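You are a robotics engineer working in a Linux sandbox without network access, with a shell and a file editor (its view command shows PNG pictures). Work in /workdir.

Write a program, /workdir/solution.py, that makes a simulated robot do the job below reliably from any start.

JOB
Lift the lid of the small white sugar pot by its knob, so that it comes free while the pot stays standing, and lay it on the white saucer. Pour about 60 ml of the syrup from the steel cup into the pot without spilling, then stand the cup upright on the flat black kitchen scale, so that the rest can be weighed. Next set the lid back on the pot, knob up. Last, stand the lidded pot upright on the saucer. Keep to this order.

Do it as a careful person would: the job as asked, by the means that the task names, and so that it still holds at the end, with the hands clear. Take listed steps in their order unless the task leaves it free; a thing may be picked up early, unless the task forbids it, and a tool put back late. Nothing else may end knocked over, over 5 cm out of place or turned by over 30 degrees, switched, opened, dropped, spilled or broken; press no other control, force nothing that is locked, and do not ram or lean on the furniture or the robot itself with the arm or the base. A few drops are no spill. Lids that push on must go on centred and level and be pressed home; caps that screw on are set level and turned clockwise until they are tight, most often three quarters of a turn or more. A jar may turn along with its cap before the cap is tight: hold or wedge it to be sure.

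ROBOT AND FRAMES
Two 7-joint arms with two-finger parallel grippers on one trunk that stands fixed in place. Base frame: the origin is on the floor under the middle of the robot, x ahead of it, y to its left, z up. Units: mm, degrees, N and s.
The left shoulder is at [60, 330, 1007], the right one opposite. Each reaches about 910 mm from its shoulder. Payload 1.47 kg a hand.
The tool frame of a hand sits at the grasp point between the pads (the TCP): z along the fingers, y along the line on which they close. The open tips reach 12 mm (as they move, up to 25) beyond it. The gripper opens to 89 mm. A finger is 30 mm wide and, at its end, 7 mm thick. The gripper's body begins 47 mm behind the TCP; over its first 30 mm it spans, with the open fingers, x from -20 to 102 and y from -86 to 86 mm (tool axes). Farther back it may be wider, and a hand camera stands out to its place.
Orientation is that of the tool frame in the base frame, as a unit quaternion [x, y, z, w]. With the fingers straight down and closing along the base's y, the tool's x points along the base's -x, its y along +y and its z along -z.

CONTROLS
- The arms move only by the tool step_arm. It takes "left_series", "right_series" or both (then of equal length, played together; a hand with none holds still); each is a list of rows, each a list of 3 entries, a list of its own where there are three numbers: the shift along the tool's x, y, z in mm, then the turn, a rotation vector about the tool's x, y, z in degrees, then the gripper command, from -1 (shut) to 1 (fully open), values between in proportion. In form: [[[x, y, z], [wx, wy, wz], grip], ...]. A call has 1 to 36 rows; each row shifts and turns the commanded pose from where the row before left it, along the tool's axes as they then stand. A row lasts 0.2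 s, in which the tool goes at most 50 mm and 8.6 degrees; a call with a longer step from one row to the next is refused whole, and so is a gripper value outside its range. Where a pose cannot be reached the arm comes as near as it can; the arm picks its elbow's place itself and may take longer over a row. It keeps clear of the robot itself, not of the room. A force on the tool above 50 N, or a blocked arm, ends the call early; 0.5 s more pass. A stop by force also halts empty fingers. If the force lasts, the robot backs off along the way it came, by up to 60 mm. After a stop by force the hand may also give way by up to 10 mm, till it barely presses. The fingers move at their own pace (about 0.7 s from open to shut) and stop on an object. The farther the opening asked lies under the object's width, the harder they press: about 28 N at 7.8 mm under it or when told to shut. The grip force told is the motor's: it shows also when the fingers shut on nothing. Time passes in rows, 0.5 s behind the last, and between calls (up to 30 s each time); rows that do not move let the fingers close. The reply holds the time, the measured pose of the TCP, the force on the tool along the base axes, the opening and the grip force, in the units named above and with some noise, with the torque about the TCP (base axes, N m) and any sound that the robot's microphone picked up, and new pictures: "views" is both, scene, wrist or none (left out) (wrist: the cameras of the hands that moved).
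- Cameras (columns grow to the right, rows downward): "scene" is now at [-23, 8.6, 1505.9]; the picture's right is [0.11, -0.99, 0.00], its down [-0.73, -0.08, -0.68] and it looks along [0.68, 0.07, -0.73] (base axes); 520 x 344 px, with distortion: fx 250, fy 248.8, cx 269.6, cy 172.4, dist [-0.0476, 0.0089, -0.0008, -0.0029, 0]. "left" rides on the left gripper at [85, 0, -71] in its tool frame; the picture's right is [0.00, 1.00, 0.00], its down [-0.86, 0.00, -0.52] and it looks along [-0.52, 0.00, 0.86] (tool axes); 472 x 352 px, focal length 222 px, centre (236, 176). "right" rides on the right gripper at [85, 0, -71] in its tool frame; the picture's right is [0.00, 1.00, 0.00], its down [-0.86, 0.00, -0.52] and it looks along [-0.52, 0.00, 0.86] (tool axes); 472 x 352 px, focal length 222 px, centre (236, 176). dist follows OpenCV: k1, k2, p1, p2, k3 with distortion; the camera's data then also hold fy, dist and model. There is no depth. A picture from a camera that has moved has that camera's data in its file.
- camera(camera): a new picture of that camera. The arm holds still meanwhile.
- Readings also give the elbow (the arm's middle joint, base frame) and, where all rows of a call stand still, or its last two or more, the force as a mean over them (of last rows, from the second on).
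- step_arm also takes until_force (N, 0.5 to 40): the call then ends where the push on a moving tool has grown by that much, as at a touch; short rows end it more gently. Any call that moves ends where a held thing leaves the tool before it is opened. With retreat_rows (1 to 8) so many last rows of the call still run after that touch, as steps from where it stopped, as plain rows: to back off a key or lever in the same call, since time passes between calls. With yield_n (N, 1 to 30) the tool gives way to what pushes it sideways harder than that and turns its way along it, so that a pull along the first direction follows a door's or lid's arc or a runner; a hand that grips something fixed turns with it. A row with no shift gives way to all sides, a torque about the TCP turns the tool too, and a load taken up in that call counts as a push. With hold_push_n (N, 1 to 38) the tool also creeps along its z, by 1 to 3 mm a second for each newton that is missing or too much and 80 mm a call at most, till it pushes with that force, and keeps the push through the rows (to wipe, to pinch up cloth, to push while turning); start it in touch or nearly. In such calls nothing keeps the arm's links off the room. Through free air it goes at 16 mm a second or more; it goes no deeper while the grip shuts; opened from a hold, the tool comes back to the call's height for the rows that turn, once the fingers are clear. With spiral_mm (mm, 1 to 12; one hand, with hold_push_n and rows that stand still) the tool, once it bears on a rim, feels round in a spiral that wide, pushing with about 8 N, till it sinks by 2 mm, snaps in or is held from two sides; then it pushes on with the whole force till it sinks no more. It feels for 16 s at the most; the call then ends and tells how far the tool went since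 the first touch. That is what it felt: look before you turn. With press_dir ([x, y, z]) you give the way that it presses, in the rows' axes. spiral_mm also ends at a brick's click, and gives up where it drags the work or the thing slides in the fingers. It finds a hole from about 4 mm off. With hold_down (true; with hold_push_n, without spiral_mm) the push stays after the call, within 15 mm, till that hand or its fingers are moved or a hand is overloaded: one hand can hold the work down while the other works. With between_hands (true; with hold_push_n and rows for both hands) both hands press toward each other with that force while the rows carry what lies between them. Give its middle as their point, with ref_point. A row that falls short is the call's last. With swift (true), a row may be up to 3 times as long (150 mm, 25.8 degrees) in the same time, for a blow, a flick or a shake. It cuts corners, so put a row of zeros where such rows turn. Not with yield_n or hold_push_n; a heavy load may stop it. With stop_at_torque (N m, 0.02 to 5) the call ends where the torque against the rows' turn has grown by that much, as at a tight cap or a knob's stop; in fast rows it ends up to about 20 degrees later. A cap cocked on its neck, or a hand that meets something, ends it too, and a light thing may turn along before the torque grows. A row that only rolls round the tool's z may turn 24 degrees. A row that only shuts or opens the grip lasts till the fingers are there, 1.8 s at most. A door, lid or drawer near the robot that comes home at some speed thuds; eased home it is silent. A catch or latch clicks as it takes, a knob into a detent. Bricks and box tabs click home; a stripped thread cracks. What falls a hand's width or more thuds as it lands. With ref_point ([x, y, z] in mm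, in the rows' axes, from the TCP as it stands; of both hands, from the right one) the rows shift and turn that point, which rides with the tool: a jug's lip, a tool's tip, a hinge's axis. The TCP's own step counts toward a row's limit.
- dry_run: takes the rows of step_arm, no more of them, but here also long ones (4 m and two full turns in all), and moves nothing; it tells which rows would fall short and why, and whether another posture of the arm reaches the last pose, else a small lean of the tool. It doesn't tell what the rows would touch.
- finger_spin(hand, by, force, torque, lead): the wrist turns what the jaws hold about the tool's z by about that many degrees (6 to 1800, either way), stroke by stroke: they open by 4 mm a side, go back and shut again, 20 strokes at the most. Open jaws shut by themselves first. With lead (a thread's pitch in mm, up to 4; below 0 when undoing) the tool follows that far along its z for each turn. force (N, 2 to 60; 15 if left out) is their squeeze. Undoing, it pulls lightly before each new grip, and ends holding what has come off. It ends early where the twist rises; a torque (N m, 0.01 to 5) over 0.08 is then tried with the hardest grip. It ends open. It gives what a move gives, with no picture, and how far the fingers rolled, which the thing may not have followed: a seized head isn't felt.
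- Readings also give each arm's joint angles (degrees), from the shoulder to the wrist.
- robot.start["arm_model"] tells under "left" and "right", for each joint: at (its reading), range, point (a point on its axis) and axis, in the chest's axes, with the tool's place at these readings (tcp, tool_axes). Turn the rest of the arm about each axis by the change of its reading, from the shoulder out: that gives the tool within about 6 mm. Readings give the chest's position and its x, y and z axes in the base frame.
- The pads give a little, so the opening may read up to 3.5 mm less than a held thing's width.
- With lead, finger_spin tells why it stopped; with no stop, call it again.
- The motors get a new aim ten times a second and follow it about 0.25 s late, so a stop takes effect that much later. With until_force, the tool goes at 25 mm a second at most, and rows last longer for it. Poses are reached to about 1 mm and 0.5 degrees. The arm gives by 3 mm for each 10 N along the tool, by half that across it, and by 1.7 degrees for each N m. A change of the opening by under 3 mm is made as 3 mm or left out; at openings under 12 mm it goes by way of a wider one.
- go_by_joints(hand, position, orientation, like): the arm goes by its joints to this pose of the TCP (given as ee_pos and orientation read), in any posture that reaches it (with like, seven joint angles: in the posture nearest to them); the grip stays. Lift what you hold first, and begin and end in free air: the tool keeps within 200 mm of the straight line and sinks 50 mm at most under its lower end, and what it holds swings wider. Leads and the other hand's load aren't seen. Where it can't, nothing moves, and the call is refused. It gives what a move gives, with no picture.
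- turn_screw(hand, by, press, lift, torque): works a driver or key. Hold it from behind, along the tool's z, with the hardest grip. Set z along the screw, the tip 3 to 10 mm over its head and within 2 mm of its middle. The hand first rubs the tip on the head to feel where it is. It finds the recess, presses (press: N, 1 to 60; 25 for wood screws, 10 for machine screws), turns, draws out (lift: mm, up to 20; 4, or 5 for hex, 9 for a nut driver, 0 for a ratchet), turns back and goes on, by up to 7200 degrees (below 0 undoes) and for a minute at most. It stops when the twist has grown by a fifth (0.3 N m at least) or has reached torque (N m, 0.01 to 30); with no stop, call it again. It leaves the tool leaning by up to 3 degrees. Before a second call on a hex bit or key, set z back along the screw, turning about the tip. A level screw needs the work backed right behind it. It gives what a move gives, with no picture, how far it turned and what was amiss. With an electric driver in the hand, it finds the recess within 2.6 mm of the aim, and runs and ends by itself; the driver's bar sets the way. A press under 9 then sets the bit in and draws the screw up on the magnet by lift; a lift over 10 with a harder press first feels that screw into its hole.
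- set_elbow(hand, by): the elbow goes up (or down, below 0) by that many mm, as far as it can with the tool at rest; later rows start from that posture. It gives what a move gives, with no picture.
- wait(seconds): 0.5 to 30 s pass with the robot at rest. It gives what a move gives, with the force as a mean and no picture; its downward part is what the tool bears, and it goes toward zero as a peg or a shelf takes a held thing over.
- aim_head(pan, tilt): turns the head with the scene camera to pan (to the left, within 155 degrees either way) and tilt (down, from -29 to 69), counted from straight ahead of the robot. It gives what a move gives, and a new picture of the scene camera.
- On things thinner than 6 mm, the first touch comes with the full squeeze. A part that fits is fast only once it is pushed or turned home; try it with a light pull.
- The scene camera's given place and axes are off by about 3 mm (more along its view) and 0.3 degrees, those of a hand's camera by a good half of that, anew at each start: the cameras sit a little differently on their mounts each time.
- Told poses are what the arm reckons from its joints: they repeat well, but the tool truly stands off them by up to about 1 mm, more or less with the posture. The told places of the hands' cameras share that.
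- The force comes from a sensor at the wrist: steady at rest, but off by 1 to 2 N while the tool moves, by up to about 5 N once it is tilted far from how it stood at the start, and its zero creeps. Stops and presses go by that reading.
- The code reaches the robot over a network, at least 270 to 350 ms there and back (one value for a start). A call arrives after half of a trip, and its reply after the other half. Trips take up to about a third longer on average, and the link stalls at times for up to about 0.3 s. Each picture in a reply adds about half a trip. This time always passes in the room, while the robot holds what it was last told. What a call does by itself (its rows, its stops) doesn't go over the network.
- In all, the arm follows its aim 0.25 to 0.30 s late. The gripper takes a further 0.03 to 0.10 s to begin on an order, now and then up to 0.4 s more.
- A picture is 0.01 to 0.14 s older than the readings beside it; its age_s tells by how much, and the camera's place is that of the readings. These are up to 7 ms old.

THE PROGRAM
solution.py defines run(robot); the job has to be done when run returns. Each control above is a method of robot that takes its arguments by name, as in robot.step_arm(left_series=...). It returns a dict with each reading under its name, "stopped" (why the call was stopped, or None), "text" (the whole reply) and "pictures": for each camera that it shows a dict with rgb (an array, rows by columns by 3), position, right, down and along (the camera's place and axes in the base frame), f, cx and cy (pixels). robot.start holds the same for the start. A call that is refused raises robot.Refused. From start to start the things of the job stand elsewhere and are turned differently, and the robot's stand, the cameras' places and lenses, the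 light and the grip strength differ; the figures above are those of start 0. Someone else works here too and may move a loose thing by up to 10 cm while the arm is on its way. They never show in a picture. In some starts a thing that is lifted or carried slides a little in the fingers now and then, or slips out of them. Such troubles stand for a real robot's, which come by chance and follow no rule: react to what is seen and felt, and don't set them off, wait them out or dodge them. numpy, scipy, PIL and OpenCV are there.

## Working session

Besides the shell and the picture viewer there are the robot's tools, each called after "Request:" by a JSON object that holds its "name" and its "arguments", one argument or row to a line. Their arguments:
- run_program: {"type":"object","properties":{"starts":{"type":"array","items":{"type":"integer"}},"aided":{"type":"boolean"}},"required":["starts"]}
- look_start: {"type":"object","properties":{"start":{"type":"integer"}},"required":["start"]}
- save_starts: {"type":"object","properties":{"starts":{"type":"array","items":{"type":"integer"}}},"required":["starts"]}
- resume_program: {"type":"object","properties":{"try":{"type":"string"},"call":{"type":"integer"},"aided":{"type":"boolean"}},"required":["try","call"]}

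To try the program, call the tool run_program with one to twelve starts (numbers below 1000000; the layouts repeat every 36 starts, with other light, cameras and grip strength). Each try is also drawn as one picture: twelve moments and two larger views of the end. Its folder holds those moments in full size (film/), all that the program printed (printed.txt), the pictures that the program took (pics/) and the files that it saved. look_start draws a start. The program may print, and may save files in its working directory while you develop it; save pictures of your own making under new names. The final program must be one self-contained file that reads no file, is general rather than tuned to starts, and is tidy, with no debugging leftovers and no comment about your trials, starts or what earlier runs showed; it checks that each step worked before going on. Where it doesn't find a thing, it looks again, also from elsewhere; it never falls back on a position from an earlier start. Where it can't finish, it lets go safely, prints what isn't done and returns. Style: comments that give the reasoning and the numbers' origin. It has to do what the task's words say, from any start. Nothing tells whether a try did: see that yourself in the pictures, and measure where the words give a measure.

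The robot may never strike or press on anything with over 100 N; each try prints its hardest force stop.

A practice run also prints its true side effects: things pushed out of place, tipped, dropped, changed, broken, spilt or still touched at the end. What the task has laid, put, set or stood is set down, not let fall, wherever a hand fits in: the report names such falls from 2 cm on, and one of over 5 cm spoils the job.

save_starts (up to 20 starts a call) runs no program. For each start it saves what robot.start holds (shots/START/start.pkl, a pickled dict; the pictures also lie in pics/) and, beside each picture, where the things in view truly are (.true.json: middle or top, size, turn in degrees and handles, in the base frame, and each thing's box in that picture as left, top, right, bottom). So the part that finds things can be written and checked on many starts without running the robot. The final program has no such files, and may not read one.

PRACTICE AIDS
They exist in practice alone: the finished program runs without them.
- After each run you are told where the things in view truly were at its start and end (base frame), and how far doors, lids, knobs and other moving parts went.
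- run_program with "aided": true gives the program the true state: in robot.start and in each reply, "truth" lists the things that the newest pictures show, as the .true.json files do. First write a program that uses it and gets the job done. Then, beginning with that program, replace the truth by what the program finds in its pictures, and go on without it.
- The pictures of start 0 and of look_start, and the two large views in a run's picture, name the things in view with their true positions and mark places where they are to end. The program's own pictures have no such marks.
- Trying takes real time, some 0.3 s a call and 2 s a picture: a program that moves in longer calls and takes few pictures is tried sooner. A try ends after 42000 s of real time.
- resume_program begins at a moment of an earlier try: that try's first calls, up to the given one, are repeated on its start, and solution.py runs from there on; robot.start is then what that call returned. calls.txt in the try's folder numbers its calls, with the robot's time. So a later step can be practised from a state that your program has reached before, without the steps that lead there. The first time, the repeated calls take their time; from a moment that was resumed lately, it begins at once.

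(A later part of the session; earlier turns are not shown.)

```bash
cd /workdir/dev; ls; wc -l p*.py dev_tail.py; cat p1_head.py p2_see.py
```

```text
build.sh
data.py
dev_tail.py
disp.py
e1.py
e2.py
e3.py
e4.py
e5.py
mk.sh
mont.py
p1_head.py
p2_see.py
p3_cup.py
p4_arm.py
p5_job.py
p5_old.py
pics.py
recs.py
see.py
t1.py
t10.py
t11.py
t12.py
t13.py
t14.py
t15.py
t2.py
t3.py
t4.py
t5.py
t6.py
t7.py
t8.py
t9.py
vt.py
xlib.py
  110 p1_head.py
  325 p2_see.py
   67 p3_cup.py
  223 p4_arm.py
  642 p5_job.py
  478 p5_old.py
   11 pics.py
   78 dev_tail.py
 1934 total
"""Pour 60 ml of syrup into the sugar pot: lid off, pour, cup on the scale, lid on, pot on the saucer.

Things are found by matching their known outlines to the edges in the pictures: first roughly
with the head camera and both hand cameras, then again from close by before every grasp and
every setting down, since they may be moved meanwhile. The syrup is metered by geometry: the
hand's camera reads the level in the held cup, and the cup is tilted to the angle at which it
can keep only the wanted rest.

Units are mm, degrees, N and ml, in the base frame unless said otherwise. The sizes of the
things were measured in calibrated pictures; those of the hand and arm are from the data sheet.
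"""
import copy
import itertools

import cv2
import numpy as np
from scipy.spatial.transform import Rotation, Slerp

UP = np.array([0.0, 0.0, 1.0])
FLAT = np.array([1.0, 1.0, 0.0])

# The things. Heights count from a thing's foot.
COUNTER_Z = 900.0
POT_HEIGHT, POT_RIM_R, POT_MOUTH_R = 65.0, 39.2, 35.2
POT_BELLY_R, POT_BELLY_Z = 44.5, 30.0
LID_R, LID_EDGE_Z = 39.2, 9.0        # the lid's foot is its flange, which sinks into the pot
KNOB_R, KNOB_Z, KNOB_WIDTH = 9.2, 32.0, 19.5
LID_HEIGHT = 36.0
LID_ON_POT, LID_ON_SAUCER = 58.0, 6.0    # height of the lid's foot over that of its support
SAUCER_R, SAUCER_HEIGHT, WELL_R, WELL_Z = 75.0, 19.5, 31.5, 5.0
CUP_HEIGHT, CUP_R = 85.0, 36.8
SCALE_LENGTH, SCALE_WIDTH, SCALE_HEIGHT, SCALE_CORNER = 217.0, 167.0, 18.0, 20.0
DISPLAY_AT, PAN_AT = 86.0, -18.0     # along the scale from its middle
DISPLAY_SIZE = 25.6, 62.0

# The hand, in the tool frame.
OPEN = 88.8
CAMERA_AT = np.array([85.0, 0.0, -71.0])
CAMERA_AXES = np.array([[0, 1, 0], [-0.855, 0, -0.5185], [-0.5185, 0, 0.855]])


def unit(v):
    return v / np.linalg.norm(v, axis=-1, keepdims=True)


def toward(azimuth):
    a = np.radians(azimuth)
    return np.stack([np.cos(a), np.sin(a), 0 * a], -1)


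def azimuth_of(v):
    return float(np.degrees(np.arctan2(v[1], v[0])))


def apart(a, b):
    """Horizontal distance."""
    return float(np.hypot(a[0] - b[0], a[1] - b[1]))


def turn(vector):
    return Rotation.from_rotvec(vector, degrees=True).as_matrix()


def level(foot, fourth=0.0):
    """A pose: the foot, a fourth number that depends on the shape, and the two slopes of the axis."""
    return np.array([*foot[:3], fourth, 0.0, 0.0])


def axes_of(slopes):
    return unit(np.concatenate([slopes, np.ones_like(slopes[..., :1])], -1))


def swing(start, end):
    """The shortest turn from one direction to another."""
    return Rotation.align_vectors([end], [start])[0].as_matrix()


def tip_reach(width):
    """How far the fingertips lie beyond the TCP: they swing on 55 mm links, from 12 to 25 mm."""
    return np.sqrt(55.0 ** 2 - (width / 2 - 8.9) ** 2) - 30.0


def grid(*axes):
    return np.stack(np.meshgrid(*axes, indexing="ij"), -1).reshape(-1, len(axes))


def span(half, step):
    n = int(half / step)
    return np.arange(-n, n + 1) * float(step)


def in_parts(score, rows):
    """Scores many rows, in parts that OpenCV can take."""
    return np.hstack([score(part) for part in np.array_split(rows, len(rows) // 4000 + 1)])


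def climb(score, start, steps, rounds=5):
    """Pattern search for the nearest maximum; score takes a batch of parameter rows."""
    best, steps = np.array(start, float), np.array(steps, float)
    moves = np.array(list(itertools.product(*[(0, -1, 1) if s else (0,) for s in steps])))
    for _ in range(rounds):
        for _ in range(6):
            scores = score(best + moves * steps)
            k = scores.argmax()
            best = best + moves[k] * steps
            if k == 0:
                break
        steps = steps / 2
    return best, float(scores[k])


# ---------------------------------------------------------------- pictures

class View:
    """A picture with its camera, prepared for matching outlines.

    White china on a pale counter has faint edges, so what counts is mostly an edge's direction
    and hardly its strength. All maps have twice the picture's size, for smooth sampling.
    """

    def __init__(self, picture, width=None, mount_error=np.zeros(3)):
        self.picture = picture
        self.axes = np.array([picture["right"], picture["down"], picture["along"]], float)
        self.eye = np.array(picture["position"], float)
        rgb = cv2.resize(picture["rgb"].astype(np.float32), None, fx=2, fy=2,
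                         interpolation=cv2.INTER_CUBIC)
        log = np.log(np.maximum(rgb, 0) + 10)    # logarithms make light and colour cast drop out
        self.light = cv2.GaussianBlur(log.mean(2), (0, 0), 1.3)
        self.warmth = cv2.GaussianBlur(log[..., 0] - log[..., 2], (0, 0), 2.0)
        slopes = [(cv2.Sobel(c, cv2.CV_32F, 1, 0) / 4, cv2.Sobel(c, cv2.CV_32F, 0, 1) / 4)
                  for c in (self.light, 1.5 * self.warmth)]
        xx, yy, xy = (sum(s[i] * s[j] for s in slopes) for i, j in ((0, 0), (1, 1), (0, 1)))
        power = (xx + yy + 4 * np.median(xx + yy))[..., None]    # the median is the grain
        direction = np.dstack([xx - yy, 2 * xy])                 # twice the edge normal's angle
        self.plain = direction / power                           # to judge a match, -1 to 1
        self.broad = cv2.GaussianBlur(self.plain, (0, 0), 1.5)   # to search in coarse steps
        self.sharp = direction / power ** 0.75                   # to centre on the edge
        self.free = np.ones_like(self.light)
        if width is not None:
            self.tool = self.axes.T @ CAMERA_AXES
            self.tcp = self.eye - self.tool @ CAMERA_AT
            self.eye = self.eye + self.tool @ mount_error
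            self.hide_fingers(width)

    def hide(self, points):
        hull = cv2.convexHull(np.round(2 * self.project(points)).astype(np.int32))
        cv2.fillConvexPoly(self.free, hull, 0.0)
        cv2.polylines(self.free, [hull], True, 0.0, 7)

    def without(self, points):
        """The same view with what lies within the points' hull masked out."""
        view = copy.copy(self)
        view.free = self.free.copy()
        view.hide(points)
        return view

    def hide_fingers(self, width):
        tip, inner = tip_reach(width), width / 2
        for side in (-1, 1):
            for x, y, z in ((15, (inner, inner + 7), (tip - 40, tip)),         # pad
                            (16, (inner, inner + 22), (tip - 55, tip - 26)),   # knuckle
                            (12, (inner + 10, 86), (-47, tip - 47))):          # links
                self.hide(grid((-x, x), side * np.array(y), z) @ self.tool.T + self.tcp)
        self.free[2 * 330:] = 0    # the gripper's body fills the lowest rows

    def project(self, points):
        c = (points - self.eye) @ self.axes.T
        depth = np.maximum(c[..., 2], 1.0)
        x, y, p = c[..., 0] / depth, c[..., 1] / depth, self.picture
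        if "dist" in p:
            k1, k2, p1, p2, k3 = p["dist"]
            x, y = np.clip(x, -1.6, 1.6), np.clip(y, -1.6, 1.6)
            r2 = x * x + y * y
            k = 1 + r2 * (k1 + r2 * (k2 + r2 * k3))
            x, y = (x * k + 2 * p1 * x * y + p2 * (r2 + 2 * x * x),
                    y * k + p1 * (r2 + 2 * y * y) + 2 * p2 * x * y)
        return np.stack([p["f"] * x + p["cx"], p.get("fy", p["f"]) * y + p["cy"]], -1)

    @staticmethod
    def at(image, pixels):
        where = (2 * np.clip(pixels, -10, 2000) - 0.5).astype(np.float32)
        return cv2.remap(image, where, None, cv2.INTER_LINEAR)

    def edges(self, field, points, tangents):
        """How well edges run along the curves (rows of points), and which points are in sight."""
        pixels = self.project(points)
        t = unit(self.project(points + tangents) - pixels + 1e-9)
        f = self.at(field, pixels)
        along = f[..., 0] * (t[..., 1] ** 2 - t[..., 0] ** 2) - 2 * f[..., 1] * t[..., 0] * t[..., 1]
        return along, self.at(self.free, pixels)

    def mean(self, image, points):
        pixels = self.project(points)
        free = self.at(self.free, pixels) + 1e-6
        return (self.at(image, pixels) * free).sum(1) / free.sum(1)


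def ring(centres, radius, count=40, axes=UP):
    """Points and tangents of one circle for each centre."""
    axes = np.broadcast_to(axes, centres.shape)
    u = unit(np.cross(axes, [0.3, 0.9, 0.01]))[:, None]
    v = np.cross(axes[:, None], u)
    a = (np.arange(count) * 2 * np.pi / count)[:, None]
    out = u * np.cos(a) + v * np.sin(a)
    return centres[:, None] + np.reshape(radius, (-1, 1, 1)) * out, v * np.cos(a) - u * np.sin(a)


def smooth_step(x, zero, one):
    return np.clip((x - zero) / (one - zero), 0, 1)


class Round:
    """A round thing: rings of (radius, height, points), the first being its top edge.

    A pose's fourth number is its swell: blur makes things look larger or smaller, by up to
    that many per cent. inside gives the range of the top's brightness against the surroundings (a
    logarithm), and belly whether the pot's body shows under the top.
    """

    fourths, fourth_near = (0.0,), span(2, 2)

    def __init__(self, rings, inside, belly=False, swell=3):
        self.rings, self.inside, self.belly, self.swell = rings, inside, belly, swell
        self.radius, self.height = rings[0][:2]

    def outline(self, view, poses):
        feet, axes = poses[:, :3], axes_of(poses[:, 4:])
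        size = 1 + np.clip(poses[:, 3], -self.swell, self.swell) / 100
        parts = [ring(feet + z * axes, r * size, n, axes) for r, z, n in self.rings]
        weights = [np.ones(p.shape[:2]) for p, _ in parts]
        if self.belly:    # nearly a ball, cut off by the top edge above and by the foot below
            middle = feet + POT_BELLY_Z * axes
            points, tangents = ring(middle, POT_BELLY_R * size, 24, unit(view.eye - middle))
            from_top, ray = points - (feet + self.height * axes)[:, None], view.eye - points
            under_top = -from_top @ axes[..., None]
            through = from_top + ray * under_top / (ray @ axes[..., None])
            shows = np.linalg.norm(through, axis=-1) > self.radius + 2
            parts.append((points, tangents))
            weights.append(shows & (under_top[..., 0] < self.height - 8))
        points, tangents = (np.concatenate(p, 1) for p in zip(*parts))
        return points, tangents, np.concatenate(weights, 1)

    def tone(self, view, poses):
        if abs(poses[0, 2] - COUNTER_Z - SCALE_HEIGHT) < 1:    # no counter around it to compare
            return np.ones(len(poses))
        top = poses[:, :3] + self.height * axes_of(poses[:, 4:])
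        within = view.mean(view.light, ring(top, 0.6 * self.radius, 12)[0])
        around = view.mean(view.light, ring(top, self.radius + 14, 12)[0])
        low, high = self.inside
        low -= 0.6 * (np.linalg.norm(top[0] - view.eye) < 150)    # so near, the hand shades it
        return (smooth_step(within - around, low - 0.2, low)
                * smooth_step(within - around, high + 0.2, high))

    def rough(self, view, poses):
        along, free = view.edges(view.broad, *ring(poses[:, :3] + self.height * UP, self.radius, 28))
        return (along * free).sum(1) / np.maximum(free.sum(1), 17), free.mean(1)


class Slab:
    """The scale: a black rectangle with round corners and a bright display at one end.

    A pose's fourth number is the azimuth of that end.
    """

    height = SCALE_HEIGHT
    fourths, fourth_near = np.arange(0, 360, 12.0), span(8, 2)

    def __init__(self):
        def rectangle(size, corner, count):
            half = np.array(size) / 2
            sides = [(np.eye(2)[k] * s, np.eye(2)[1 - k] * t)
                     for k in (0, 1) for s in (-1, 1) for t in np.linspace(-1, 1, count)]
            normals, along = map(np.array, zip(*sides))
            return normals * half + along * (half - corner), normals

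        body, outward = rectangle((SCALE_LENGTH, SCALE_WIDTH), SCALE_CORNER, 9)
        display, display_outward = rectangle(DISPLAY_SIZE, 6, 4)
        self.points = np.concatenate([body, display + [DISPLAY_AT, 0]])
        self.tangents = np.concatenate([outward, display_outward])[:, ::-1]
        # Pairs of a dark and a bright point: across the outline, and across the display's edge.
        lit = grid([DISPLAY_AT], np.linspace(-20, 20, 6))
        self.dark = np.concatenate([(body - 13 * outward)[::2], lit - [30, 0]])
        self.bright = np.concatenate([(body + 13 * outward)[::2], lit])

    @staticmethod
    def turned(poses, flat):
        return (flat[:, :1] * toward(poses[:, 3])[:, None]
                + flat[:, 1:] * toward(poses[:, 3] + 90)[:, None])

    def placed(self, poses, flat):
        return (poses[:, :3] + self.height * UP)[:, None] + self.turned(poses, flat)

    def outline(self, view, poses):
        points = self.placed(poses, self.points)
        return points, self.turned(poses, self.tangents), np.ones(points.shape[:2])

    def rough(self, view, poses, need=14):
        dark, bright = (view.project(self.placed(poses, p)) for p in (self.dark, self.bright))
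        free = view.at(view.free, dark) * view.at(view.free, bright)
        step = np.clip(view.at(view.light, bright) - view.at(view.light, dark), -0.6, 0.6) / 0.6
        return (step * free).sum(1) / np.maximum(free.sum(1), need), free.mean(1)

    def tone(self, view, poses):
        return smooth_step(self.rough(view, poses, 2)[0], 0.15, 0.45)


WHITE, DARK, ANY = (-0.25, 0.7), (-9, -0.55), (-9, 0.3)
LID = Round([(LID_R, LID_EDGE_Z, 48), (KNOB_R, KNOB_Z + 1, 12)], WHITE)
LID_EDGE = Round(LID.rings[:1], ANY)    # in the hand, which hides the knob
LIDDED_POT = Round([(r, z + LID_ON_POT, n) for r, z, n in LID.rings], WHITE, belly=True)
# With swell, the mouth's ring would be drawn toward the strong edge of the syrup inside.
OPEN_POT = Round([(POT_MOUTH_R, POT_HEIGHT, 24), (POT_RIM_R, 64.5, 48)], ANY, belly=True, swell=0)
SAUCER = Round([(SAUCER_R, SAUCER_HEIGHT, 64)], WHITE)
CUP = Round([(35.4, 85.5, 48)], DARK)    # the edge that shows is the rim's inner one
SCALE = Slab()


def agreement(view, shape, poses, field, need):
    """The mean match along the outline, less where under the share need of it is in sight."""
    points, tangents, weights = shape.outline(view, poses)
    along, free = view.edges(field, points, tangents)
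    seen = weights * free
    return ((along * seen).sum(1) / np.maximum(seen.sum(1), need * weights.sum(1)),
            seen.sum(1) / weights.sum(1))


def settle(view, shape, pose, slack, need=0.6):
    """The best pose within about slack mm of pose, its score, and the share that is in sight."""
    pixel = np.linalg.norm(pose[:3] + shape.height * UP - view.eye) / view.picture["f"]
    near = span(slack, max(pixel, slack / 7))
    poses = pose + grid(near, near, [0], shape.fourth_near, [0], [0])
    pose = poses[agreement(view, shape, poses, view.broad, need)[0].argmax()]
    pose, _ = climb(lambda p: agreement(view, shape, p, view.sharp, need)[0], pose,
                    [pixel / 2, pixel / 2, 0, 0.5, 0, 0], 4)
    score, seen = agreement(view, shape, pose[None], view.plain, need)
    return pose, float(score[0] * shape.tone(view, pose[None])[0]), float(seen[0])


def settle_leaning(view, shape, pose, slack, lean, need=0.6):
    """As settle, for a fallen thing: its height is free too, and its slopes within lean.

    The size of the lid's edge tells the distance, and the knob's place within it the lean.
    """
    top = pose[:3] + shape.height * axes_of(pose[4:])
    ray = unit(top - view.eye)
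    across = unit(np.cross(ray, view.axes[1]))
    frame = np.array([across, np.cross(ray, across), ray])

    def poses_of(p):    # shifts of the top across and along the ray, and the slopes
        feet = top + p[:, :3] @ frame - shape.height * axes_of(p[:, 3:])
        return np.column_stack([feet, np.zeros(len(p)), p[:, 3:]])

    def score(field):
        return lambda p: agreement(view, shape, poses_of(p), field, need)[0]

    near, slopes = span(slack, slack / 4), span(lean, min(lean / 2, 0.15))
    starts = grid(near, near, span(2 * slack, slack), pose[4] + slopes, pose[5] + slopes)
    starts = starts[np.argsort(-in_parts(score(view.broad), starts))[:24:4]]
    found = [climb(score(view.broad), p, [0.8, 0.8, 3, 0.06, 0.06], 2) for p in starts]
    best, _ = climb(score(view.sharp), max(found, key=lambda f: f[1])[0], [0.3, 0.3, 1, 0.02, 0.02], 3)
    pose = poses_of(best[None])
    return pose[0], float(score(view.plain)(best[None])[0] * shape.tone(view, pose)[0])


def find_held_lid(view, foot, sunk):
    """The foot of a lid in the hand, which may have slid down by sunk mm, and its score."""
    poses = level(foot) + grid(span(10, 1), span(10, 1), np.arange(1.5, -sunk, -1.5), [0], [0], [0])
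    pose = poses[agreement(view, LID_EDGE, poses, view.broad, 0.3)[0].argmax()]
    pose, _ = climb(lambda p: agreement(view, LID_EDGE, p, view.sharp, 0.3)[0], pose,
                    [0.3, 0.3, 0.5, 0, 0, 0], 3)
    return pose[:3], float(agreement(view, LID_EDGE, pose[None], view.plain, 0.3)[0][0])


def search(views, shape, middle, radius, count=6):
    """Places of a thing standing at middle's height within radius of it: (score, pose), best first."""
    pixel = min(np.linalg.norm(middle + shape.height * UP - v.eye) / v.picture["f"] for v in views)
    step = 14.0 if shape is SCALE else 1.7 * pixel
    offsets = span(radius, step)
    flat = grid(offsets, offsets)
    best, best_fourth = np.full(len(flat), -1.0), np.zeros(len(flat))
    for fourth in shape.fourths:
        poses = level(middle, fourth) + np.pad(flat, ((0, 0), (0, 4)))
        total, weight = 0.0, 0.0
        for view in views:
            score, seen = in_parts(lambda p: shape.rough(view, p), poses)
            # The cameras disagree by some mm, so each may shift its vote by one step.
            score = cv2.dilate(score.reshape(len(offsets), -1), np.ones((3, 3))).ravel()
            total, weight = total + score * seen, weight + seen
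        score = total / (weight + 0.3)
        best_fourth[score > best] = fourth
        best = np.maximum(best, score)
    found = []
    for _ in range(count):
        k = best.argmax()
        pose = level(middle + np.append(flat[k], 0), best_fourth[k])
        best[np.hypot(*(flat - flat[k]).T) < 5 * step] = -1
        poses, scores, seen = map(np.array, zip(*[settle(v, shape, pose, 2 * step) for v in views]))
        # A thing that only one of several cameras can see is less sure.
        score = scores @ seen / (seen.sum() + (0.3 if len(views) > 1 else 1e-6))
        found.append((float(score), poses[(scores * seen).argmax()]))
    return sorted(found, key=lambda f: -f[0])


def darker_inside(view, points, middles, gap):
    """How clearly the picture darkens from gap mm outside the curves to gap mm inside."""
    out = gap * unit(points - middles[:, None])
    outer, inner = view.project(points + out), view.project(points - out)
    in_sight = ((outer > 2) & (outer < np.array(view.picture["rgb"].shape[1::-1]) - 2)).all(-1)
    step = np.tanh((view.at(view.light, outer) - view.at(view.light, inner)) / 0.25)
    return (step * in_sight).sum(1) / np.maximum(in_sight.sum(1), 0.6 * points.shape[1])


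def looks_open(view, pot):
    """Whether the pot shows its bright rim around a shaded mouth, and so has no lid on."""
    mouth = pot[None, :3] + POT_HEIGHT * UP
    return darker_inside(view, ring(mouth, POT_MOUTH_R - 0.7)[0], mouth, 2.5)[0] > 0.45


def mount_error(views):
    """How far a hand's camera sits off its told place (tool frame), from its open fingers."""
    ends = np.array([[[10.6, 44.4, 9.8], [-9.4, 44.4, 9.8]],     # a pad's front edge
                     [[-13.9, 44.4, 5.8], [-13.9, 44.4, -12.2]],    # its lower edge
                     [[15.6, 51.0, 7.8], [15.6, 51.0, -2.2]],     # the finger's back
                     [[15.6, 46.5, 9.8], [15.6, 50.5, 9.8]]])    # its tip
    ends = np.concatenate([ends, ends * [1, -1, 1]])
    points = np.linspace(ends[:, 0], ends[:, 1], 10, axis=1).reshape(-1, 3)
    tangents = np.repeat(unit(ends[:, 1] - ends[:, 0]), 10, 0)

    def score(errors):
        return sum(v.edges(v.sharp, (points - errors[:, None]) @ v.tool.T + v.tcp,
                           tangents @ v.tool.T)[0].mean(1) for v in views)

    errors = grid(span(6, 0.7), span(6, 0.7), span(10, 1.5)) @ CAMERA_AXES
    return climb(score, errors[score(errors).argmax()], [0.5] * 3, 4)[0]
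```

```bash
cd /workdir/dev; cat p3_cup.py p4_arm.py
```

```text
# ---------------------------------------------------------------- the syrup

CUP_INNER_R, CUP_TAPER, CUP_DEPTH = 35.6, 0.063, 83.5    # radius at the rim, its loss per mm
SLICES = np.arange(0.125, CUP_DEPTH, 0.25)               # depths under the rim
SLICE_R = CUP_INNER_R - CUP_TAPER * SLICES
HELD_BACK = 1.3    # syrup stops running while its level is still this far over the lip


def volume_at(depth):
    """What the upright cup holds when the level is depth under the rim."""
    wet = np.clip((SLICES - depth) / 0.25 + 0.5, 0, 1)
    return float(np.pi * SLICE_R ** 2 @ wet * 0.25 / 1000)


def tilt_keeping(volume):
    """The tilt at which the cup runs out down to this volume: a sum of circle segments."""
    tilts = np.radians(np.arange(5.0, 90.0, 0.5))[:, None]
    chord = CUP_INNER_R - (SLICES * np.cos(tilts) + HELD_BACK) / np.sin(tilts)
    c = np.clip(chord / SLICE_R, -1, 1)
    kept = (SLICE_R ** 2 * (np.arccos(c) - c * np.sqrt(1 - c * c))).sum(1) * 0.25 / 1000
    return float(np.degrees(np.interp(-volume, -kept, tilts[:, 0])))


def rim_score(view, rims, axes):
    return darker_inside(view, ring(rims, CUP_INNER_R, 64, axes)[0], rims, 0.45)


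def find_rim(view, rim, axis, slack):
    """The held cup's rim near where it should be, and its score."""
    rims = rim + grid(span(slack, 0.8), span(slack, 0.8), span(slack, 1.6)) @ view.axes
    scores = in_parts(lambda r: rim_score(view, r, axis), rims)
    return climb(lambda r: rim_score(view, r, axis), rims[scores.argmax()], [0.4] * 3, 3)


def read_cup(view, rim):
    """Rim's middle, axis, syrup depth under the rim and the two scores of a nearly upright cup.

    A circle seen almost face on hardly shows its tilt, but the syrup's edge lies deeper on the
    same axis, so the two circles together do. Parameters: rim, the axis' slopes, depth.
    """
    def level_score(p):
        rims, axes = p[:, :3], axes_of(p[:, 3:5])
        out = ring(0 * rims, 1.0, 64, axes)[0]
        rise = axes[:, 2:]
        depth = (CUP_INNER_R * out[..., 2] + p[:, 5:] * rise) / (rise + CUP_TAPER * out[..., 2])
        points = (rims[:, None] - depth[..., None] * axes[:, None]
                  + (CUP_INNER_R - CUP_TAPER * depth)[..., None] * out)
        return darker_inside(view, points, rims - p[:, 5:] * axes, 0.7)

    def both(p):
        return rim_score(view, p[:, :3], axes_of(p[:, 3:5])) + level_score(p) * (p[:, 5] > 11)

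    # A cup between two pads can only swing about the line that joins them.
    side = unit(view.tool[:2, 1])
    ahead = np.array([-side[1], side[0]])
    starts = []
    for slope in (0.0, -0.2, 0.2):
        found, _ = find_rim(view, rim, unit(np.append(slope * ahead, 1)), 10)
        g = grid(slope + span(0.12, 0.02), span(0.06, 0.02), np.arange(14, 80, 1.0))
        p = np.column_stack([np.tile(found, (len(g), 1)), g[:, :1] * ahead + g[:, 1:2] * side, g[:, 2]])
        starts.append(climb(both, p[level_score(p).argmax()], [0.3, 0.3, 0.4, 0.008, 0.008, 0.5], 3))
    best = max(starts, key=lambda s: s[1])[0][None]
    axis = axes_of(best[:, 3:5])
    return (best[0, :3], axis[0], float(best[0, 5]),
            float(rim_score(view, best[:, :3], axis)[0]), float(level_score(best)[0]))


# ---------------------------------------------------------------- the arms

class Trouble(Exception):
    """A step went wrong; it can be tried again after a fresh look."""


def aimed(heading, pitch):
    """Tool axes with the fingers leaning from straight down toward heading, the camera ahead.

    So the camera looks down on the work, and the last joint is in the middle of its range.
    """
    ahead, c, s = toward(heading), np.cos(np.radians(pitch)), np.sin(np.radians(pitch))
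    x, z = c * ahead + s * UP, s * ahead - c * UP
    return np.column_stack([x, np.cross(z, x), z])


def backed(pose, distance):
    """The pose drawn back along the fingers."""
    return pose[0] - distance * pose[1][:, 2], pose[1]


def hand_points(width):
    """Points on the underside of the hand and wrist, in the tool frame."""
    tip, inner = tip_reach(width), width / 2
    half = np.concatenate([
        grid((-15, 0, 15), (inner, inner + 7), tip - np.arange(0, 30, 9)),    # finger
        grid((-16, 16), (inner, inner + 22), tip - np.arange(27, 60, 10)),    # knuckle
        grid((-20, 20), np.linspace(0, 86, 7), (-47, -62, -77)),              # links
        grid((-40,), (0, 25, 50), np.arange(-90, -200, -20))])                # body
    return np.concatenate([half, half * [1, -1, 1]])


class Hand:
    # From the arm's model: the wrist point is 247 mm behind the TCP and 76 mm off the tool's
    # axis, and can get 649 mm from the shoulder.
    WRIST_BACK, WRIST_OFF, ARM = 246.7, 76.0, 649.0

    def __init__(self, robot, side):
        self.robot, self.side = robot, side
        self.outward = 1 if side == "left" else -1
        self.shoulder = np.add(robot.start["chest position"],
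                               robot.start["arm_model"][side]["point"][0])
        self.command = 1.0
        self.mount_error, self.mount_views = np.zeros(3), []
        self.grasp = None    # how it holds what it holds
        self.slipped = False
        self.parked = False
        self.read(robot.start)

    def read(self, reply):
        self.reply = reply
        self.pose = (np.array(reply[self.side + "_ee_pos"], float),
                     Rotation.from_quat(reply[self.side + "_orientation"]).as_matrix())
        self.width = reply[self.side + "_width"]

    def heading_to(self, place):
        return azimuth_of(place[:3] - self.shoulder)

    def spare_reach(self, pose):
        z = pose[1][:, 2]
        back = pose[0] - self.WRIST_BACK * z - self.shoulder
        return self.ARM - np.hypot(back @ z, np.linalg.norm(np.cross(back, z)) - self.WRIST_OFF)

    def rows_through(self, poses):
        """One row from each pose to the next, beginning where the hand is."""
        return [[(a[1].T @ (b[0] - a[0])).tolist(),
                 Rotation.from_matrix(a[1].T @ b[1]).as_rotvec(degrees=True).tolist(), self.command]
                for a, b in zip([self.pose, *poses], poses)]

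    def paced(self, poses, speed, spin):
        """The way through poses cut into rows of at most speed mm and spin degrees, with soft ends."""
        places = np.array([p for p, _ in [self.pose, *poses]])
        turns = Rotation.from_matrix([r for _, r in [self.pose, *poses]])
        lengths = np.maximum(np.linalg.norm(np.diff(places, axis=0), axis=1) / speed,
                             np.degrees((turns[:-1].inv() * turns[1:]).magnitude()) / spin)
        marks = np.append(0, np.cumsum(lengths + 1e-6))
        shares = np.ones(int(np.ceil(marks[-1])))
        if len(shares) > 2 and speed > 5:
            shares = np.concatenate([[0.4], shares, [0.4]])
        times = np.minimum(np.cumsum(shares) / shares.sum(), 1) * marks[-1]
        return list(zip(np.column_stack([np.interp(times, marks, c) for c in places.T]),
                        Slerp(marks, turns)(times).as_matrix()))

    def step(self, rows, **options):
        self.parked = False
        self.read(self.robot.step_arm(**{self.side + "_series": rows}, views="none", **options))
        return self.reply["stopped"]

    def move(self, poses, speed=40.0, spin=7.0, touch=None):
        """Goes through poses. With touch (N) it ends at a touch and tells whether there was one."""
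        way = self.paced(poses, speed, spin)
        for i in range(0, len(way), 36):
            stopped = self.step(self.rows_through(way[i:i + 36]),
                                **({"until_force": touch} if touch else {}))
            if self.grasp and (self.width < self.grasp.least_width or "left the tool" in str(stopped)):
                self.slipped = True
                raise Trouble(f"the {self.grasp.name} slipped out of the fingers")
            if stopped and touch and "as much as was asked" in stopped:
                return True
            if stopped:
                raise Trouble(stopped)
        if np.linalg.norm(self.pose[0] - poses[-1][0]) > 6:
            raise Trouble(f"the {self.side} arm fell short")
        return False

    def can_follow(self, poses):
        try:
            reply = self.robot.dry_run(**{self.side + "_series": self.rows_through(poses)})
        except self.robot.Refused:
            return False
        return f"{self.side} hand would fall short" not in reply

    def grip(self, command):
        self.command = command
        self.step([[[0, 0, 0], [0, 0, 0], command]] * 2)

    def view(self):
        """A new picture, with the fingers and what they hold masked out."""
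        picture = self.robot.camera(camera=self.side)["pictures"][self.side]
        view = View(picture, self.width, self.mount_error)
        if len(self.mount_views) < 4 and self.width > OPEN - 0.5:    # four average out the grain
            self.mount_views.append(view)
            self.mount_error = mount_error(self.mount_views)
            view = View(picture, self.width, self.mount_error)
        return view

    def raised(self, heading):
        """High over the near counter, where the camera overlooks it and the arm hides little."""
        return (self.shoulder * FLAT + 400 * toward(heading) + (COUNTER_Z + 350) * UP,
                aimed(heading, 45))

    def unfold(self, heading):
        """Goes to the raised pose by the joints, into the plain posture with the elbow up."""
        place, axes = self.raised(heading)
        self.read(self.robot.go_by_joints(
            hand=self.side, position=place.tolist(), like=[0, -40, 0, 125, 0, 50, 0],
            orientation=Rotation.from_matrix(axes).as_quat().tolist()))

    def travel(self, pose):
        """Goes to pose with an empty hand, the fingertips above everything on the way."""
        safe = COUNTER_Z + 150

        def risen(p):
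            return backed(p, max(0, safe - p[0][2]) / -p[1][2, 2])

        self.move([risen(self.pose), risen(pose), pose])

    def park(self):
        if not self.parked:
            self.travel(self.raised(25 * self.outward))
            self.parked = True


LID_BODY = [(33, 0), (LID_R, 7), (LID_R, LID_EDGE_Z)]


class Grasp:
    """How the hand stands to a held thing, whose frame has its origin at the foot, z along its
    axis and x toward the heading. body lists the thing's outline as (radius, height), and
    sag is the extra height at which it is carried because it may slide down."""

    def __init__(self, name, axes, offset, width, least_width, body, sag=0):
        self.name, self.axes, self.offset, self.sag = name, axes, offset, sag
        self.width, self.least_width = width, least_width
        self.body = np.concatenate([ring(z * UP[None], r, 20)[0][0] for r, z in body])

    def pose(self, foot, heading, tilt=np.eye(3)):
        frame = tilt @ turn(heading * UP)
        return foot[:3] + frame @ self.offset, frame @ self.axes

    def thing_at(self, pose):
        """The thing's foot and frame when the hand is at pose."""
        frame = pose[1] @ self.axes.T
        return pose[0] - frame @ self.offset, frame

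    def learn(self, pose, foot, axis=None):
        """Takes over where the thing is seen to be in the hand."""
        _, frame = self.thing_at(pose)
        if axis is not None:
            frame = swing(frame[:, 2], axis) @ frame
        self.axes, self.offset = frame.T @ pose[1], frame.T @ (pose[0] - foot)

    def of_lid_alone(self):
        """What is left of the pot's grasp if the pot drops from under its lid."""
        return Grasp("lid", self.axes, self.offset - LID_ON_POT * UP, 2 * LID_R, self.least_width,
                     LID_BODY, 15)

    def body_at(self, pose):
        foot, frame = self.thing_at(pose)
        return self.body @ frame.T + foot

    def points_at(self, pose):
        return np.concatenate([self.body_at(pose), hand_points(self.width) @ pose[1].T + pose[0]])


def knob_grasp(pitch):
    """The knob sits as deep between the pads as lets their lower corner miss the lid's dome,
    which is 12 mm under the knob's middle."""
    axes, p = aimed(0, pitch), np.radians(pitch)
    depth = min((12.0 - 10 * np.sin(p)) / np.cos(p), 9.0)
    offset = KNOB_Z * UP + axes @ [5, 0, depth - tip_reach(KNOB_WIDTH)]
    return Grasp("lid", axes, offset, KNOB_WIDTH, 8.0, LID_BODY)


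def cup_grasp(pitch):
    """The tapered cup touches the pads only at their upper edges, and when tilted it swings about
    these points if they lie far over its weight. So it is held near the fingertips, 12 mm ahead
    of the TCP, and as low as leaves 4 mm between its rim and the palm, 47 mm behind the TCP."""
    axes, p = aimed(0, pitch), np.radians(pitch)
    under_rim = min((43 - (CUP_R - 12) * np.sin(p)) / np.cos(p), 42.0)
    body = [(CUP_R - CUP_TAPER * d, CUP_HEIGHT - d) for d in np.linspace(0, CUP_HEIGHT, 12)]
    return Grasp("cup", axes, np.array([-12, 0, CUP_HEIGHT - under_rim]), 70.0, 58.0, body)


def pot_grasp(pitch):
    """The belly is as wide as the open hand, so the fingertips' lower corners close on the shoulder
    over it, where the pot is 85 mm wide. On that slope it may slide down by 13 mm, until the pads
    lie on the rim."""
    axes = aimed(0, pitch)
    offset = np.array([-1, 0, 37.5]) - axes @ [-12, 0, 14]
    body = [(30, 0), (40, 14), (POT_BELLY_R, POT_BELLY_Z), (LID_R, 67)]
    return Grasp("pot", axes, offset, 84.0, 70.0, body, 9)
```

```bash
cd /workdir/dev; sed -n 1,340p p5_job.py
```

```text
# ---------------------------------------------------------------- knowing where things are

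SURE = 0.55      # from close by, a true outline scores over 0.6 and other edges under 0.5
LIKELY = 0.42    # enough at the place where the thing was last seen
MOVED = 130.0    # how far around its last place a thing is looked for: it may be moved by 10 cm

# What a thing may stand on: (name, within what radius, how high in its middle, rise per mm outward).
ON_SCALE = ("scale", 95, SCALE_HEIGHT, 0)
SUPPORTS = {"lid": [("pot", 35, LID_ON_POT + 2, 0.2), ("saucer", 70, LID_ON_SAUCER, 0.16), ON_SCALE],
            "pot": [("saucer", 70, WELL_Z, 0.16), ON_SCALE],
            "cup": [("saucer", 70, WELL_Z, 0.16), ON_SCALE]}


class Things:
    """The poses of the things that stand on their own: not held ones, nor the lid on the pot."""

    def __init__(self):
        self.shapes = {"scale": SCALE, "saucer": SAUCER, "cup": CUP, "pot": LIDDED_POT, "lid": LID}
        self.poses = {}
        self.fallen = set()    # these may lean on something

    def foot(self, name):
        return self.poses[name][:3]

    def pan(self):
        return self.foot("scale") + PAN_AT * toward(self.poses["scale"][3]) + SCALE_HEIGHT * UP

    def resting(self, name, pose):
        """The pose of a thing that stands level at pose's place, on whatever is there."""
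        z = COUNTER_Z
        for other, radius, height, slope in reversed(SUPPORTS.get(name, ())):
            if other in self.poses and apart(pose, self.poses[other]) < radius:
                z = self.poses[other][2] + height + slope * apart(pose, self.poses[other])
        return level([*pose[:2], z], pose[3] if name == "scale" else 0)

    def without_twins(self, view, name):
        """Pot, lid and cup have nearly the same diameter, so each is sought with the others masked."""
        for twin, radius in (("pot", POT_RIM_R), ("cup", CUP_R)):
            if twin == name or twin not in self.poses or name not in SUPPORTS:
                continue
            if (name, twin) != ("lid", "pot") or looks_open(view, self.poses["pot"]):
                top = self.foot(twin) + self.shapes[twin].height * UP
                view = view.without(ring(top[None], radius, 16)[0][0])
        return view

    def survey(self, views, name):
        """Looks for a thing on the whole counter; tells whether it showed."""
        middle = np.array([520.0, 130.0, COUNTER_Z])    # with 620 mm, all that is in reach
        others = [p for n, p in self.poses.items() if n != name and "lid" not in (n, name)]
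        for score, pose in search(views, self.shapes[name], middle, 620, 8):
            if score > 0.44 and all(apart(pose, p) > 60 for p in others):    # from afar, scores are low
                self.poses[name] = pose
                return True
        return False

    def spot(self, view, name, need=0.6, sure=SURE):
        """Looks for a thing at its last place, where the share need of it has to be in sight, and
        then around it. Tells how far it is from the last place, or None."""
        shape, last = self.shapes[name], self.poses[name]
        wide = self.without_twins(view, name)
        if name in self.fallen:
            pose, score = settle_leaning(wide, shape, last, 4, 0.1, need)
        else:
            pose, score, _ = settle(view, shape, self.resting(name, last), 7, need)
        if score < 0.7:
            far_pose, far_score = max(self.matches_around(wide, name), key=lambda m: m[1])
            if far_score > max(sure, score + 0.08):
                pose, score = far_pose, far_score
        if score < LIKELY:
            return None
        self.poses[name] = pose
        if name in self.fallen:
            flat = self.resting(name, pose)
            if np.hypot(*pose[4:]) < 0.05 and abs(pose[2] - flat[2]) < 3:
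                self.poses[name] = flat
        return apart(pose, last)

    def matches_around(self, view, name):
        """(pose, score) of what looks like a thing near its last place, at each height there is."""
        shape, last = self.shapes[name], self.poses[name]
        supports = [self.poses[s[0]] for s in SUPPORTS.get(name, ()) if s[0] in self.poses]
        heights = {self.resting(name, p)[2] for p in supports if apart(p, last) < MOVED + 60}
        for z in heights | {COUNTER_Z} | ({COUNTER_Z + 20} if name in self.fallen else set()):
            for _, pose in search([view], shape, np.append(last[:2], z), MOVED, 3):
                if name in self.fallen:
                    yield settle_leaning(view, shape, pose, 8, 0.6)
                else:
                    yield settle(view, shape, self.resting(name, pose), 4)[:2]

    def notice_moves(self, view, but):
        """Follows those other things whose places are in full sight and empty."""
        for name, shape in self.shapes.items():
            if name != but and name in self.poses and name not in self.fallen:
                _, score, seen = settle(view, shape, self.resting(name, self.poses[name]), 7)
                if seen > 0.7 and score < LIKELY:
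                    self.spot(view, name, sure=0.68)

    def lift_needed(self, points, margin, but=None):
        """How far the points must rise to clear the counter and the things by margin."""
        lid = [(LID_R, 13), (22, 21), (10, LID_HEIGHT)]
        steps = {"pot": [(POT_BELLY_R, 45), (42, 52), (POT_RIM_R, POT_HEIGHT)], "lid": lid,
                 "saucer": [(SAUCER_R, SAUCER_HEIGHT + 1)], "cup": [(CUP_R, CUP_HEIGHT)],
                 "scale": [(135, SCALE_HEIGHT + 3)]}    # each thing as discs of (radius, top)
        if self.shapes["pot"] is LIDDED_POT:
            steps["pot"] += [(r, z + LID_ON_POT) for r, z in lid]
        floor = np.full(len(points), COUNTER_Z)
        for name, pose in self.poses.items():
            if name != but:
                distance = np.hypot(*(points[:, :2] - pose[:2]).T)
                for radius, top in steps[name]:
                    floor = np.maximum(floor, (pose[2] + top) * (distance < radius + margin))
        return float((floor + margin - points[:, 2]).max())


# ---------------------------------------------------------------- taking, carrying and setting down

def reach_cost(hand, poses):
    """Nothing for poses well within reach, growing as the arm gets stretched."""
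    spare = min(hand.spare_reach(pose) for pose in poses)
    return max(0.0, 35 - spare) if spare > 3 else np.inf


class Handling:
    def __init__(self, robot):
        self.robot = robot
        self.hands = [Hand(robot, "left"), Hand(robot, "right")]
        self.things = Things()
        self.taken_from = None

    def use(self, hand):
        for other in self.hands:
            if other is not hand:
                other.park()
        return hand

    def overview(self, names):
        """Finds things on the whole counter with all three cameras, turning them on if need be."""
        for pan, *headings in ((8, -5, 10), (35, 45, 40), (-15, -30, -20)):
            for hand, heading in zip(self.hands, headings):
                hand.travel(hand.raised(heading))
            views = [View(self.robot.aim_head(pan=pan, tilt=42)["pictures"]["scene"])]
            views += [hand.view() for hand in self.hands]
            names = [name for name in names if not self.things.survey(views, name)]
            if not names:
                return
        raise Trouble("not found: " + ", ".join(names))

    def find(self, hand, name, pose_for):
        """Looks at a thing from close by, then from farther back, then for it on the whole counter.

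        pose_for gives the hand's pose at the thing. Gives the view in which it showed.
        """
        for attempt, back in enumerate((120, 220, 120)):
            if attempt == 2:
                self.overview([name])
                self.use(hand)
            for _ in range(3):
                hand.travel(backed(pose_for(self.things.poses[name]), back))
                view = hand.view()
                self.things.notice_moves(view, name)
                off = self.things.spot(view, name)
                if off is None:
                    break
                if off < 25:    # else look again from straight above
                    return view
        raise Trouble(f"the {name} isn't to be found")

    def look_at(self, hand, name):
        def pose_for(pose):
            height = self.things.shapes[name].height + (90 if name == "scale" else 20)    # it's large
            poses = [(pose[:3] + height * UP, aimed(hand.heading_to(pose), p)) for p in range(25, 65, 5)]
            return next((p for p in poses if hand.spare_reach(p) > 10), poses[-1])

        return self.find(hand, name, pose_for)

    def pose_on(self, name, grasp, heading, pose=None):
        """The hand's pose for a grasp of a thing; that of the knob also serves on the lidded pot."""
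        pose = self.things.poses[name] if pose is None else pose
        axis = axes_of(pose[4:])
        return grasp.pose(pose[:3] + (grasp.name != name) * LID_ON_POT * axis, heading, swing(UP, axis))

    def free_heading(self, hand, grasp, name):
        """(cost, heading) of the best way to reach in for a thing; the cost is inf if none is."""
        options = []
        for off in span(105 if name in self.things.fallen else 60, 15):
            heading = hand.heading_to(self.things.foot(name)) + off
            pose = self.pose_on(name, grasp, heading)
            points = hand_points(OPEN) @ pose[1].T
            way = np.concatenate([points + backed(pose, d)[0] for d in (0, 20, 40)])
            room = sum(self.things.lift_needed(way, m, name) <= 0 for m in (3, 6, 10))
            cost = (reach_cost(hand, [pose, (pose[0] + 35 * UP, pose[1])]) + abs(off) / 10
                    + 30 * abs(pose[1][2, 1]))    # a hand rolled to its side is awkward
            options.append((cost + (np.inf, 20, 6, 0)[room], heading))
        return min(options)

    def transfer_plan(self, name, make_grasp, goal, hands):
        """The hand, grasp and heading that suit both ends of a transfer best, tried out dry."""
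        options = []
        for hand, pitch in itertools.product(hands, range(10, 60, 5)):
            grasp = make_grasp(pitch)
            cost, heading = self.free_heading(hand, grasp, name)
            start = self.pose_on(name, grasp, heading)
            end = grasp.pose(goal + 25 * UP, hand.heading_to(goal))
            # At a pitch of 25 degrees the camera looks nearly straight down.
            lean = np.degrees(np.arccos(-start[1][2, 2]))
            cost += reach_cost(hand, [end]) + (abs(pitch - 25) + max(lean - 40, 0)) / 2
            options.append((cost, hand, grasp, heading, [backed(start, 120), start, end]))
        return first_feasible(options, f"the {grasp.name}")

    def take(self, hand, name, plan, last_look=45):
        """Closes the hand on a thing, looking at it again on the way in and before the fingers shut.

        plan gives the grasp and heading for the thing's present place.
        """
        things = self.things
        for _ in range(4):
            planned = things.poses[name]
            _, grasp, heading = plan([hand])
            self.find(hand, name, lambda pose: self.pose_on(name, grasp, heading, pose))
            if apart(planned, things.poses[name]) > 25:
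                continue
            for back, speed, slack in ((last_look, 20, 8), (0, 4, 4)):
                touched = hand.move([backed(self.pose_on(name, grasp, heading), back)], speed,
                                    touch=None if back else 6)
                off = things.spot(hand.view(), name, 0.35)
                if touched or off is None or off > slack:
                    hand.move([backed(hand.pose, 110 - back)], 20)
                    break
            else:
                pose = self.pose_on(name, grasp, heading)
                if np.linalg.norm(pose[0] - hand.pose[0]) > 1.5:
                    hand.move([pose], 2)
                hand.grip(-1.0)
                if abs(hand.width - grasp.width) > 7:
                    self.let_go(hand)
                    continue
                foot, side = grasp.thing_at(pose)[0], hand.pose[1][:, 1]
                # The fingers have centred it between them.
                grasp.learn(hand.pose, foot - side * (side @ (foot - grasp.thing_at(hand.pose)[0])))
                hand.grasp, self.taken_from = grasp, foot
                things.fallen.discard(grasp.name)
                things.poses.pop(grasp.name, None)
                if grasp.name == "lid":
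                    things.shapes["pot"] = OPEN_POT
                return
        raise Trouble(f"couldn't take the {grasp.name}")

    def carry(self, hand, goal, heading, speed=18.0):
        """Takes the held thing to over goal, upright and only as high as the things under it ask,
        so that it doesn't fall far if it slips."""
        grasp = hand.grasp
        foot, frame = grasp.thing_at(hand.pose)
        start = azimuth_of(frame[:, 0])
        shares = np.linspace(0, 1, int(apart(foot, goal) / 8) + 2)
        feet = (foot + shares[:, None] * (goal[:3] - foot)) * FLAT
        headings = start + shares * ((heading - start + 180) % 360 - 180)
        heights = np.array([self.things.lift_needed(grasp.points_at(grasp.pose(f, h)), 11)
                            for f, h in zip(feet, headings)]) + grasp.sag
        heights[-1] = max(heights[-1], goal[2])
        # Rise and sink at 45 degrees, and begin one step before an obstacle.
        gaps = np.linalg.norm(feet[:, None] - feet, axis=-1)
        heights = (heights - np.maximum(gaps - 9, 0)).max(1)
        hand.move([grasp.pose(f + z * UP, h) for f, z, h in zip(feet, heights, headings)], speed, 4)

    def bring(self, hand, name, goal_for, short, speed=18.0):
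        """Carries the held thing toward another until that shows, and is where it was expected.

        It looks from short mm before goal_for(), as the load hides what is under it; if that
        fails, from higher and farther back. Gives the heading to go on with, and the view.
        """
        for back, up in ((short, 0), (short + 40, 40), (short + 60, 120)):
            for _ in range(3):
                goal = goal_for()
                heading = hand.heading_to(goal)
                self.carry(hand, goal - back * toward(heading) + up * UP, heading, speed)
                view = hand.view()
                past_load = view.without(hand.grasp.body_at(hand.pose))
                self.things.notice_moves(past_load, name)
                off = self.things.spot(past_load, name, 0.4)
                if off is None:
                    break
                if off < 15:
                    return heading, view
        raise Trouble(f"the {name} isn't where it was")

    @staticmethod
    def measure_held_lid(hand, view):
        """Takes over where the lid, or the pot under it, now sits in the fingers."""
        rise, sunk = (LID_ON_POT * UP, 22) if hand.grasp.name == "pot" else (0 * UP, 8)
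        foot, score = find_held_lid(view, hand.grasp.thing_at(hand.pose)[0] + rise, sunk)
        if score > 0.45:
            hand.grasp.learn(hand.pose, foot - rise)

    def lower(self, hand, goal, heading, under=5):
        """Carries the held thing over goal and lowers it until it touches, to at most under mm
        below it. Tells how high over goal that is, or None without a touch."""
        self.carry(hand, goal, heading, 10)
        start = goal + (12 + hand.grasp.sag) * UP
        if hand.grasp.thing_at(hand.pose)[0][2] > start[2] + 2:
            hand.move([hand.grasp.pose(start, heading)], 8)
        if not hand.move([hand.grasp.pose(goal - under * UP, heading)], 1.5, touch=3.5):
            return None
        return hand.grasp.thing_at(hand.pose)[0][2] - goal[2]

    @staticmethod
    def let_go(hand):
        hand.grasp, hand.slipped = None, False
        hand.grip(1.0)
        hand.move([backed(hand.pose, 25)], 8)
        hand.move([backed(hand.pose, 95)], 25)

    def put(self, hand, goal, heading, tolerance):
        """Stands the held thing at goal, and lets go only if it rests at the right height."""
        over = self.lower(hand, goal, heading)
        if over is None or abs(over) > tolerance:
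            raise Trouble(f"the {hand.grasp.name} doesn't come to rest where it should")
        self.things.poses[hand.grasp.name] = level(goal)
        self.let_go(hand)

    def free_spot(self, hand):
        """A place near the hand for what it holds. Between the things there is counter for sure."""
        grasp = hand.grasp
        foot, _ = grasp.thing_at(hand.pose)
        corners = [self.taken_from[:2]] + [pose[:2] for pose in self.things.poses.values()]
        options = []
        for a, b in itertools.combinations(corners, 2):
            for place in np.linspace([*a, COUNTER_Z], [*b, COUNTER_Z], 9):
                pose = grasp.pose(place, hand.heading_to(place))
                room = sum(self.things.lift_needed(grasp.points_at(pose), m) <= m + 1 for m in (5, 15, 30))
                options.append((apart(place, foot) + (9000, 300, 100, 0)[room]
                                + 5 * reach_cost(hand, [pose]), place))
        return min(options, key=lambda o: o[0])[1]

    def free_hand(self, hand):
        """After trouble: stands what the hand still holds on the counter, or looks where it fell."""
        things, grasp = self.things, hand.grasp
        if grasp is None:
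            return
        foot, _ = grasp.thing_at(hand.pose)
```

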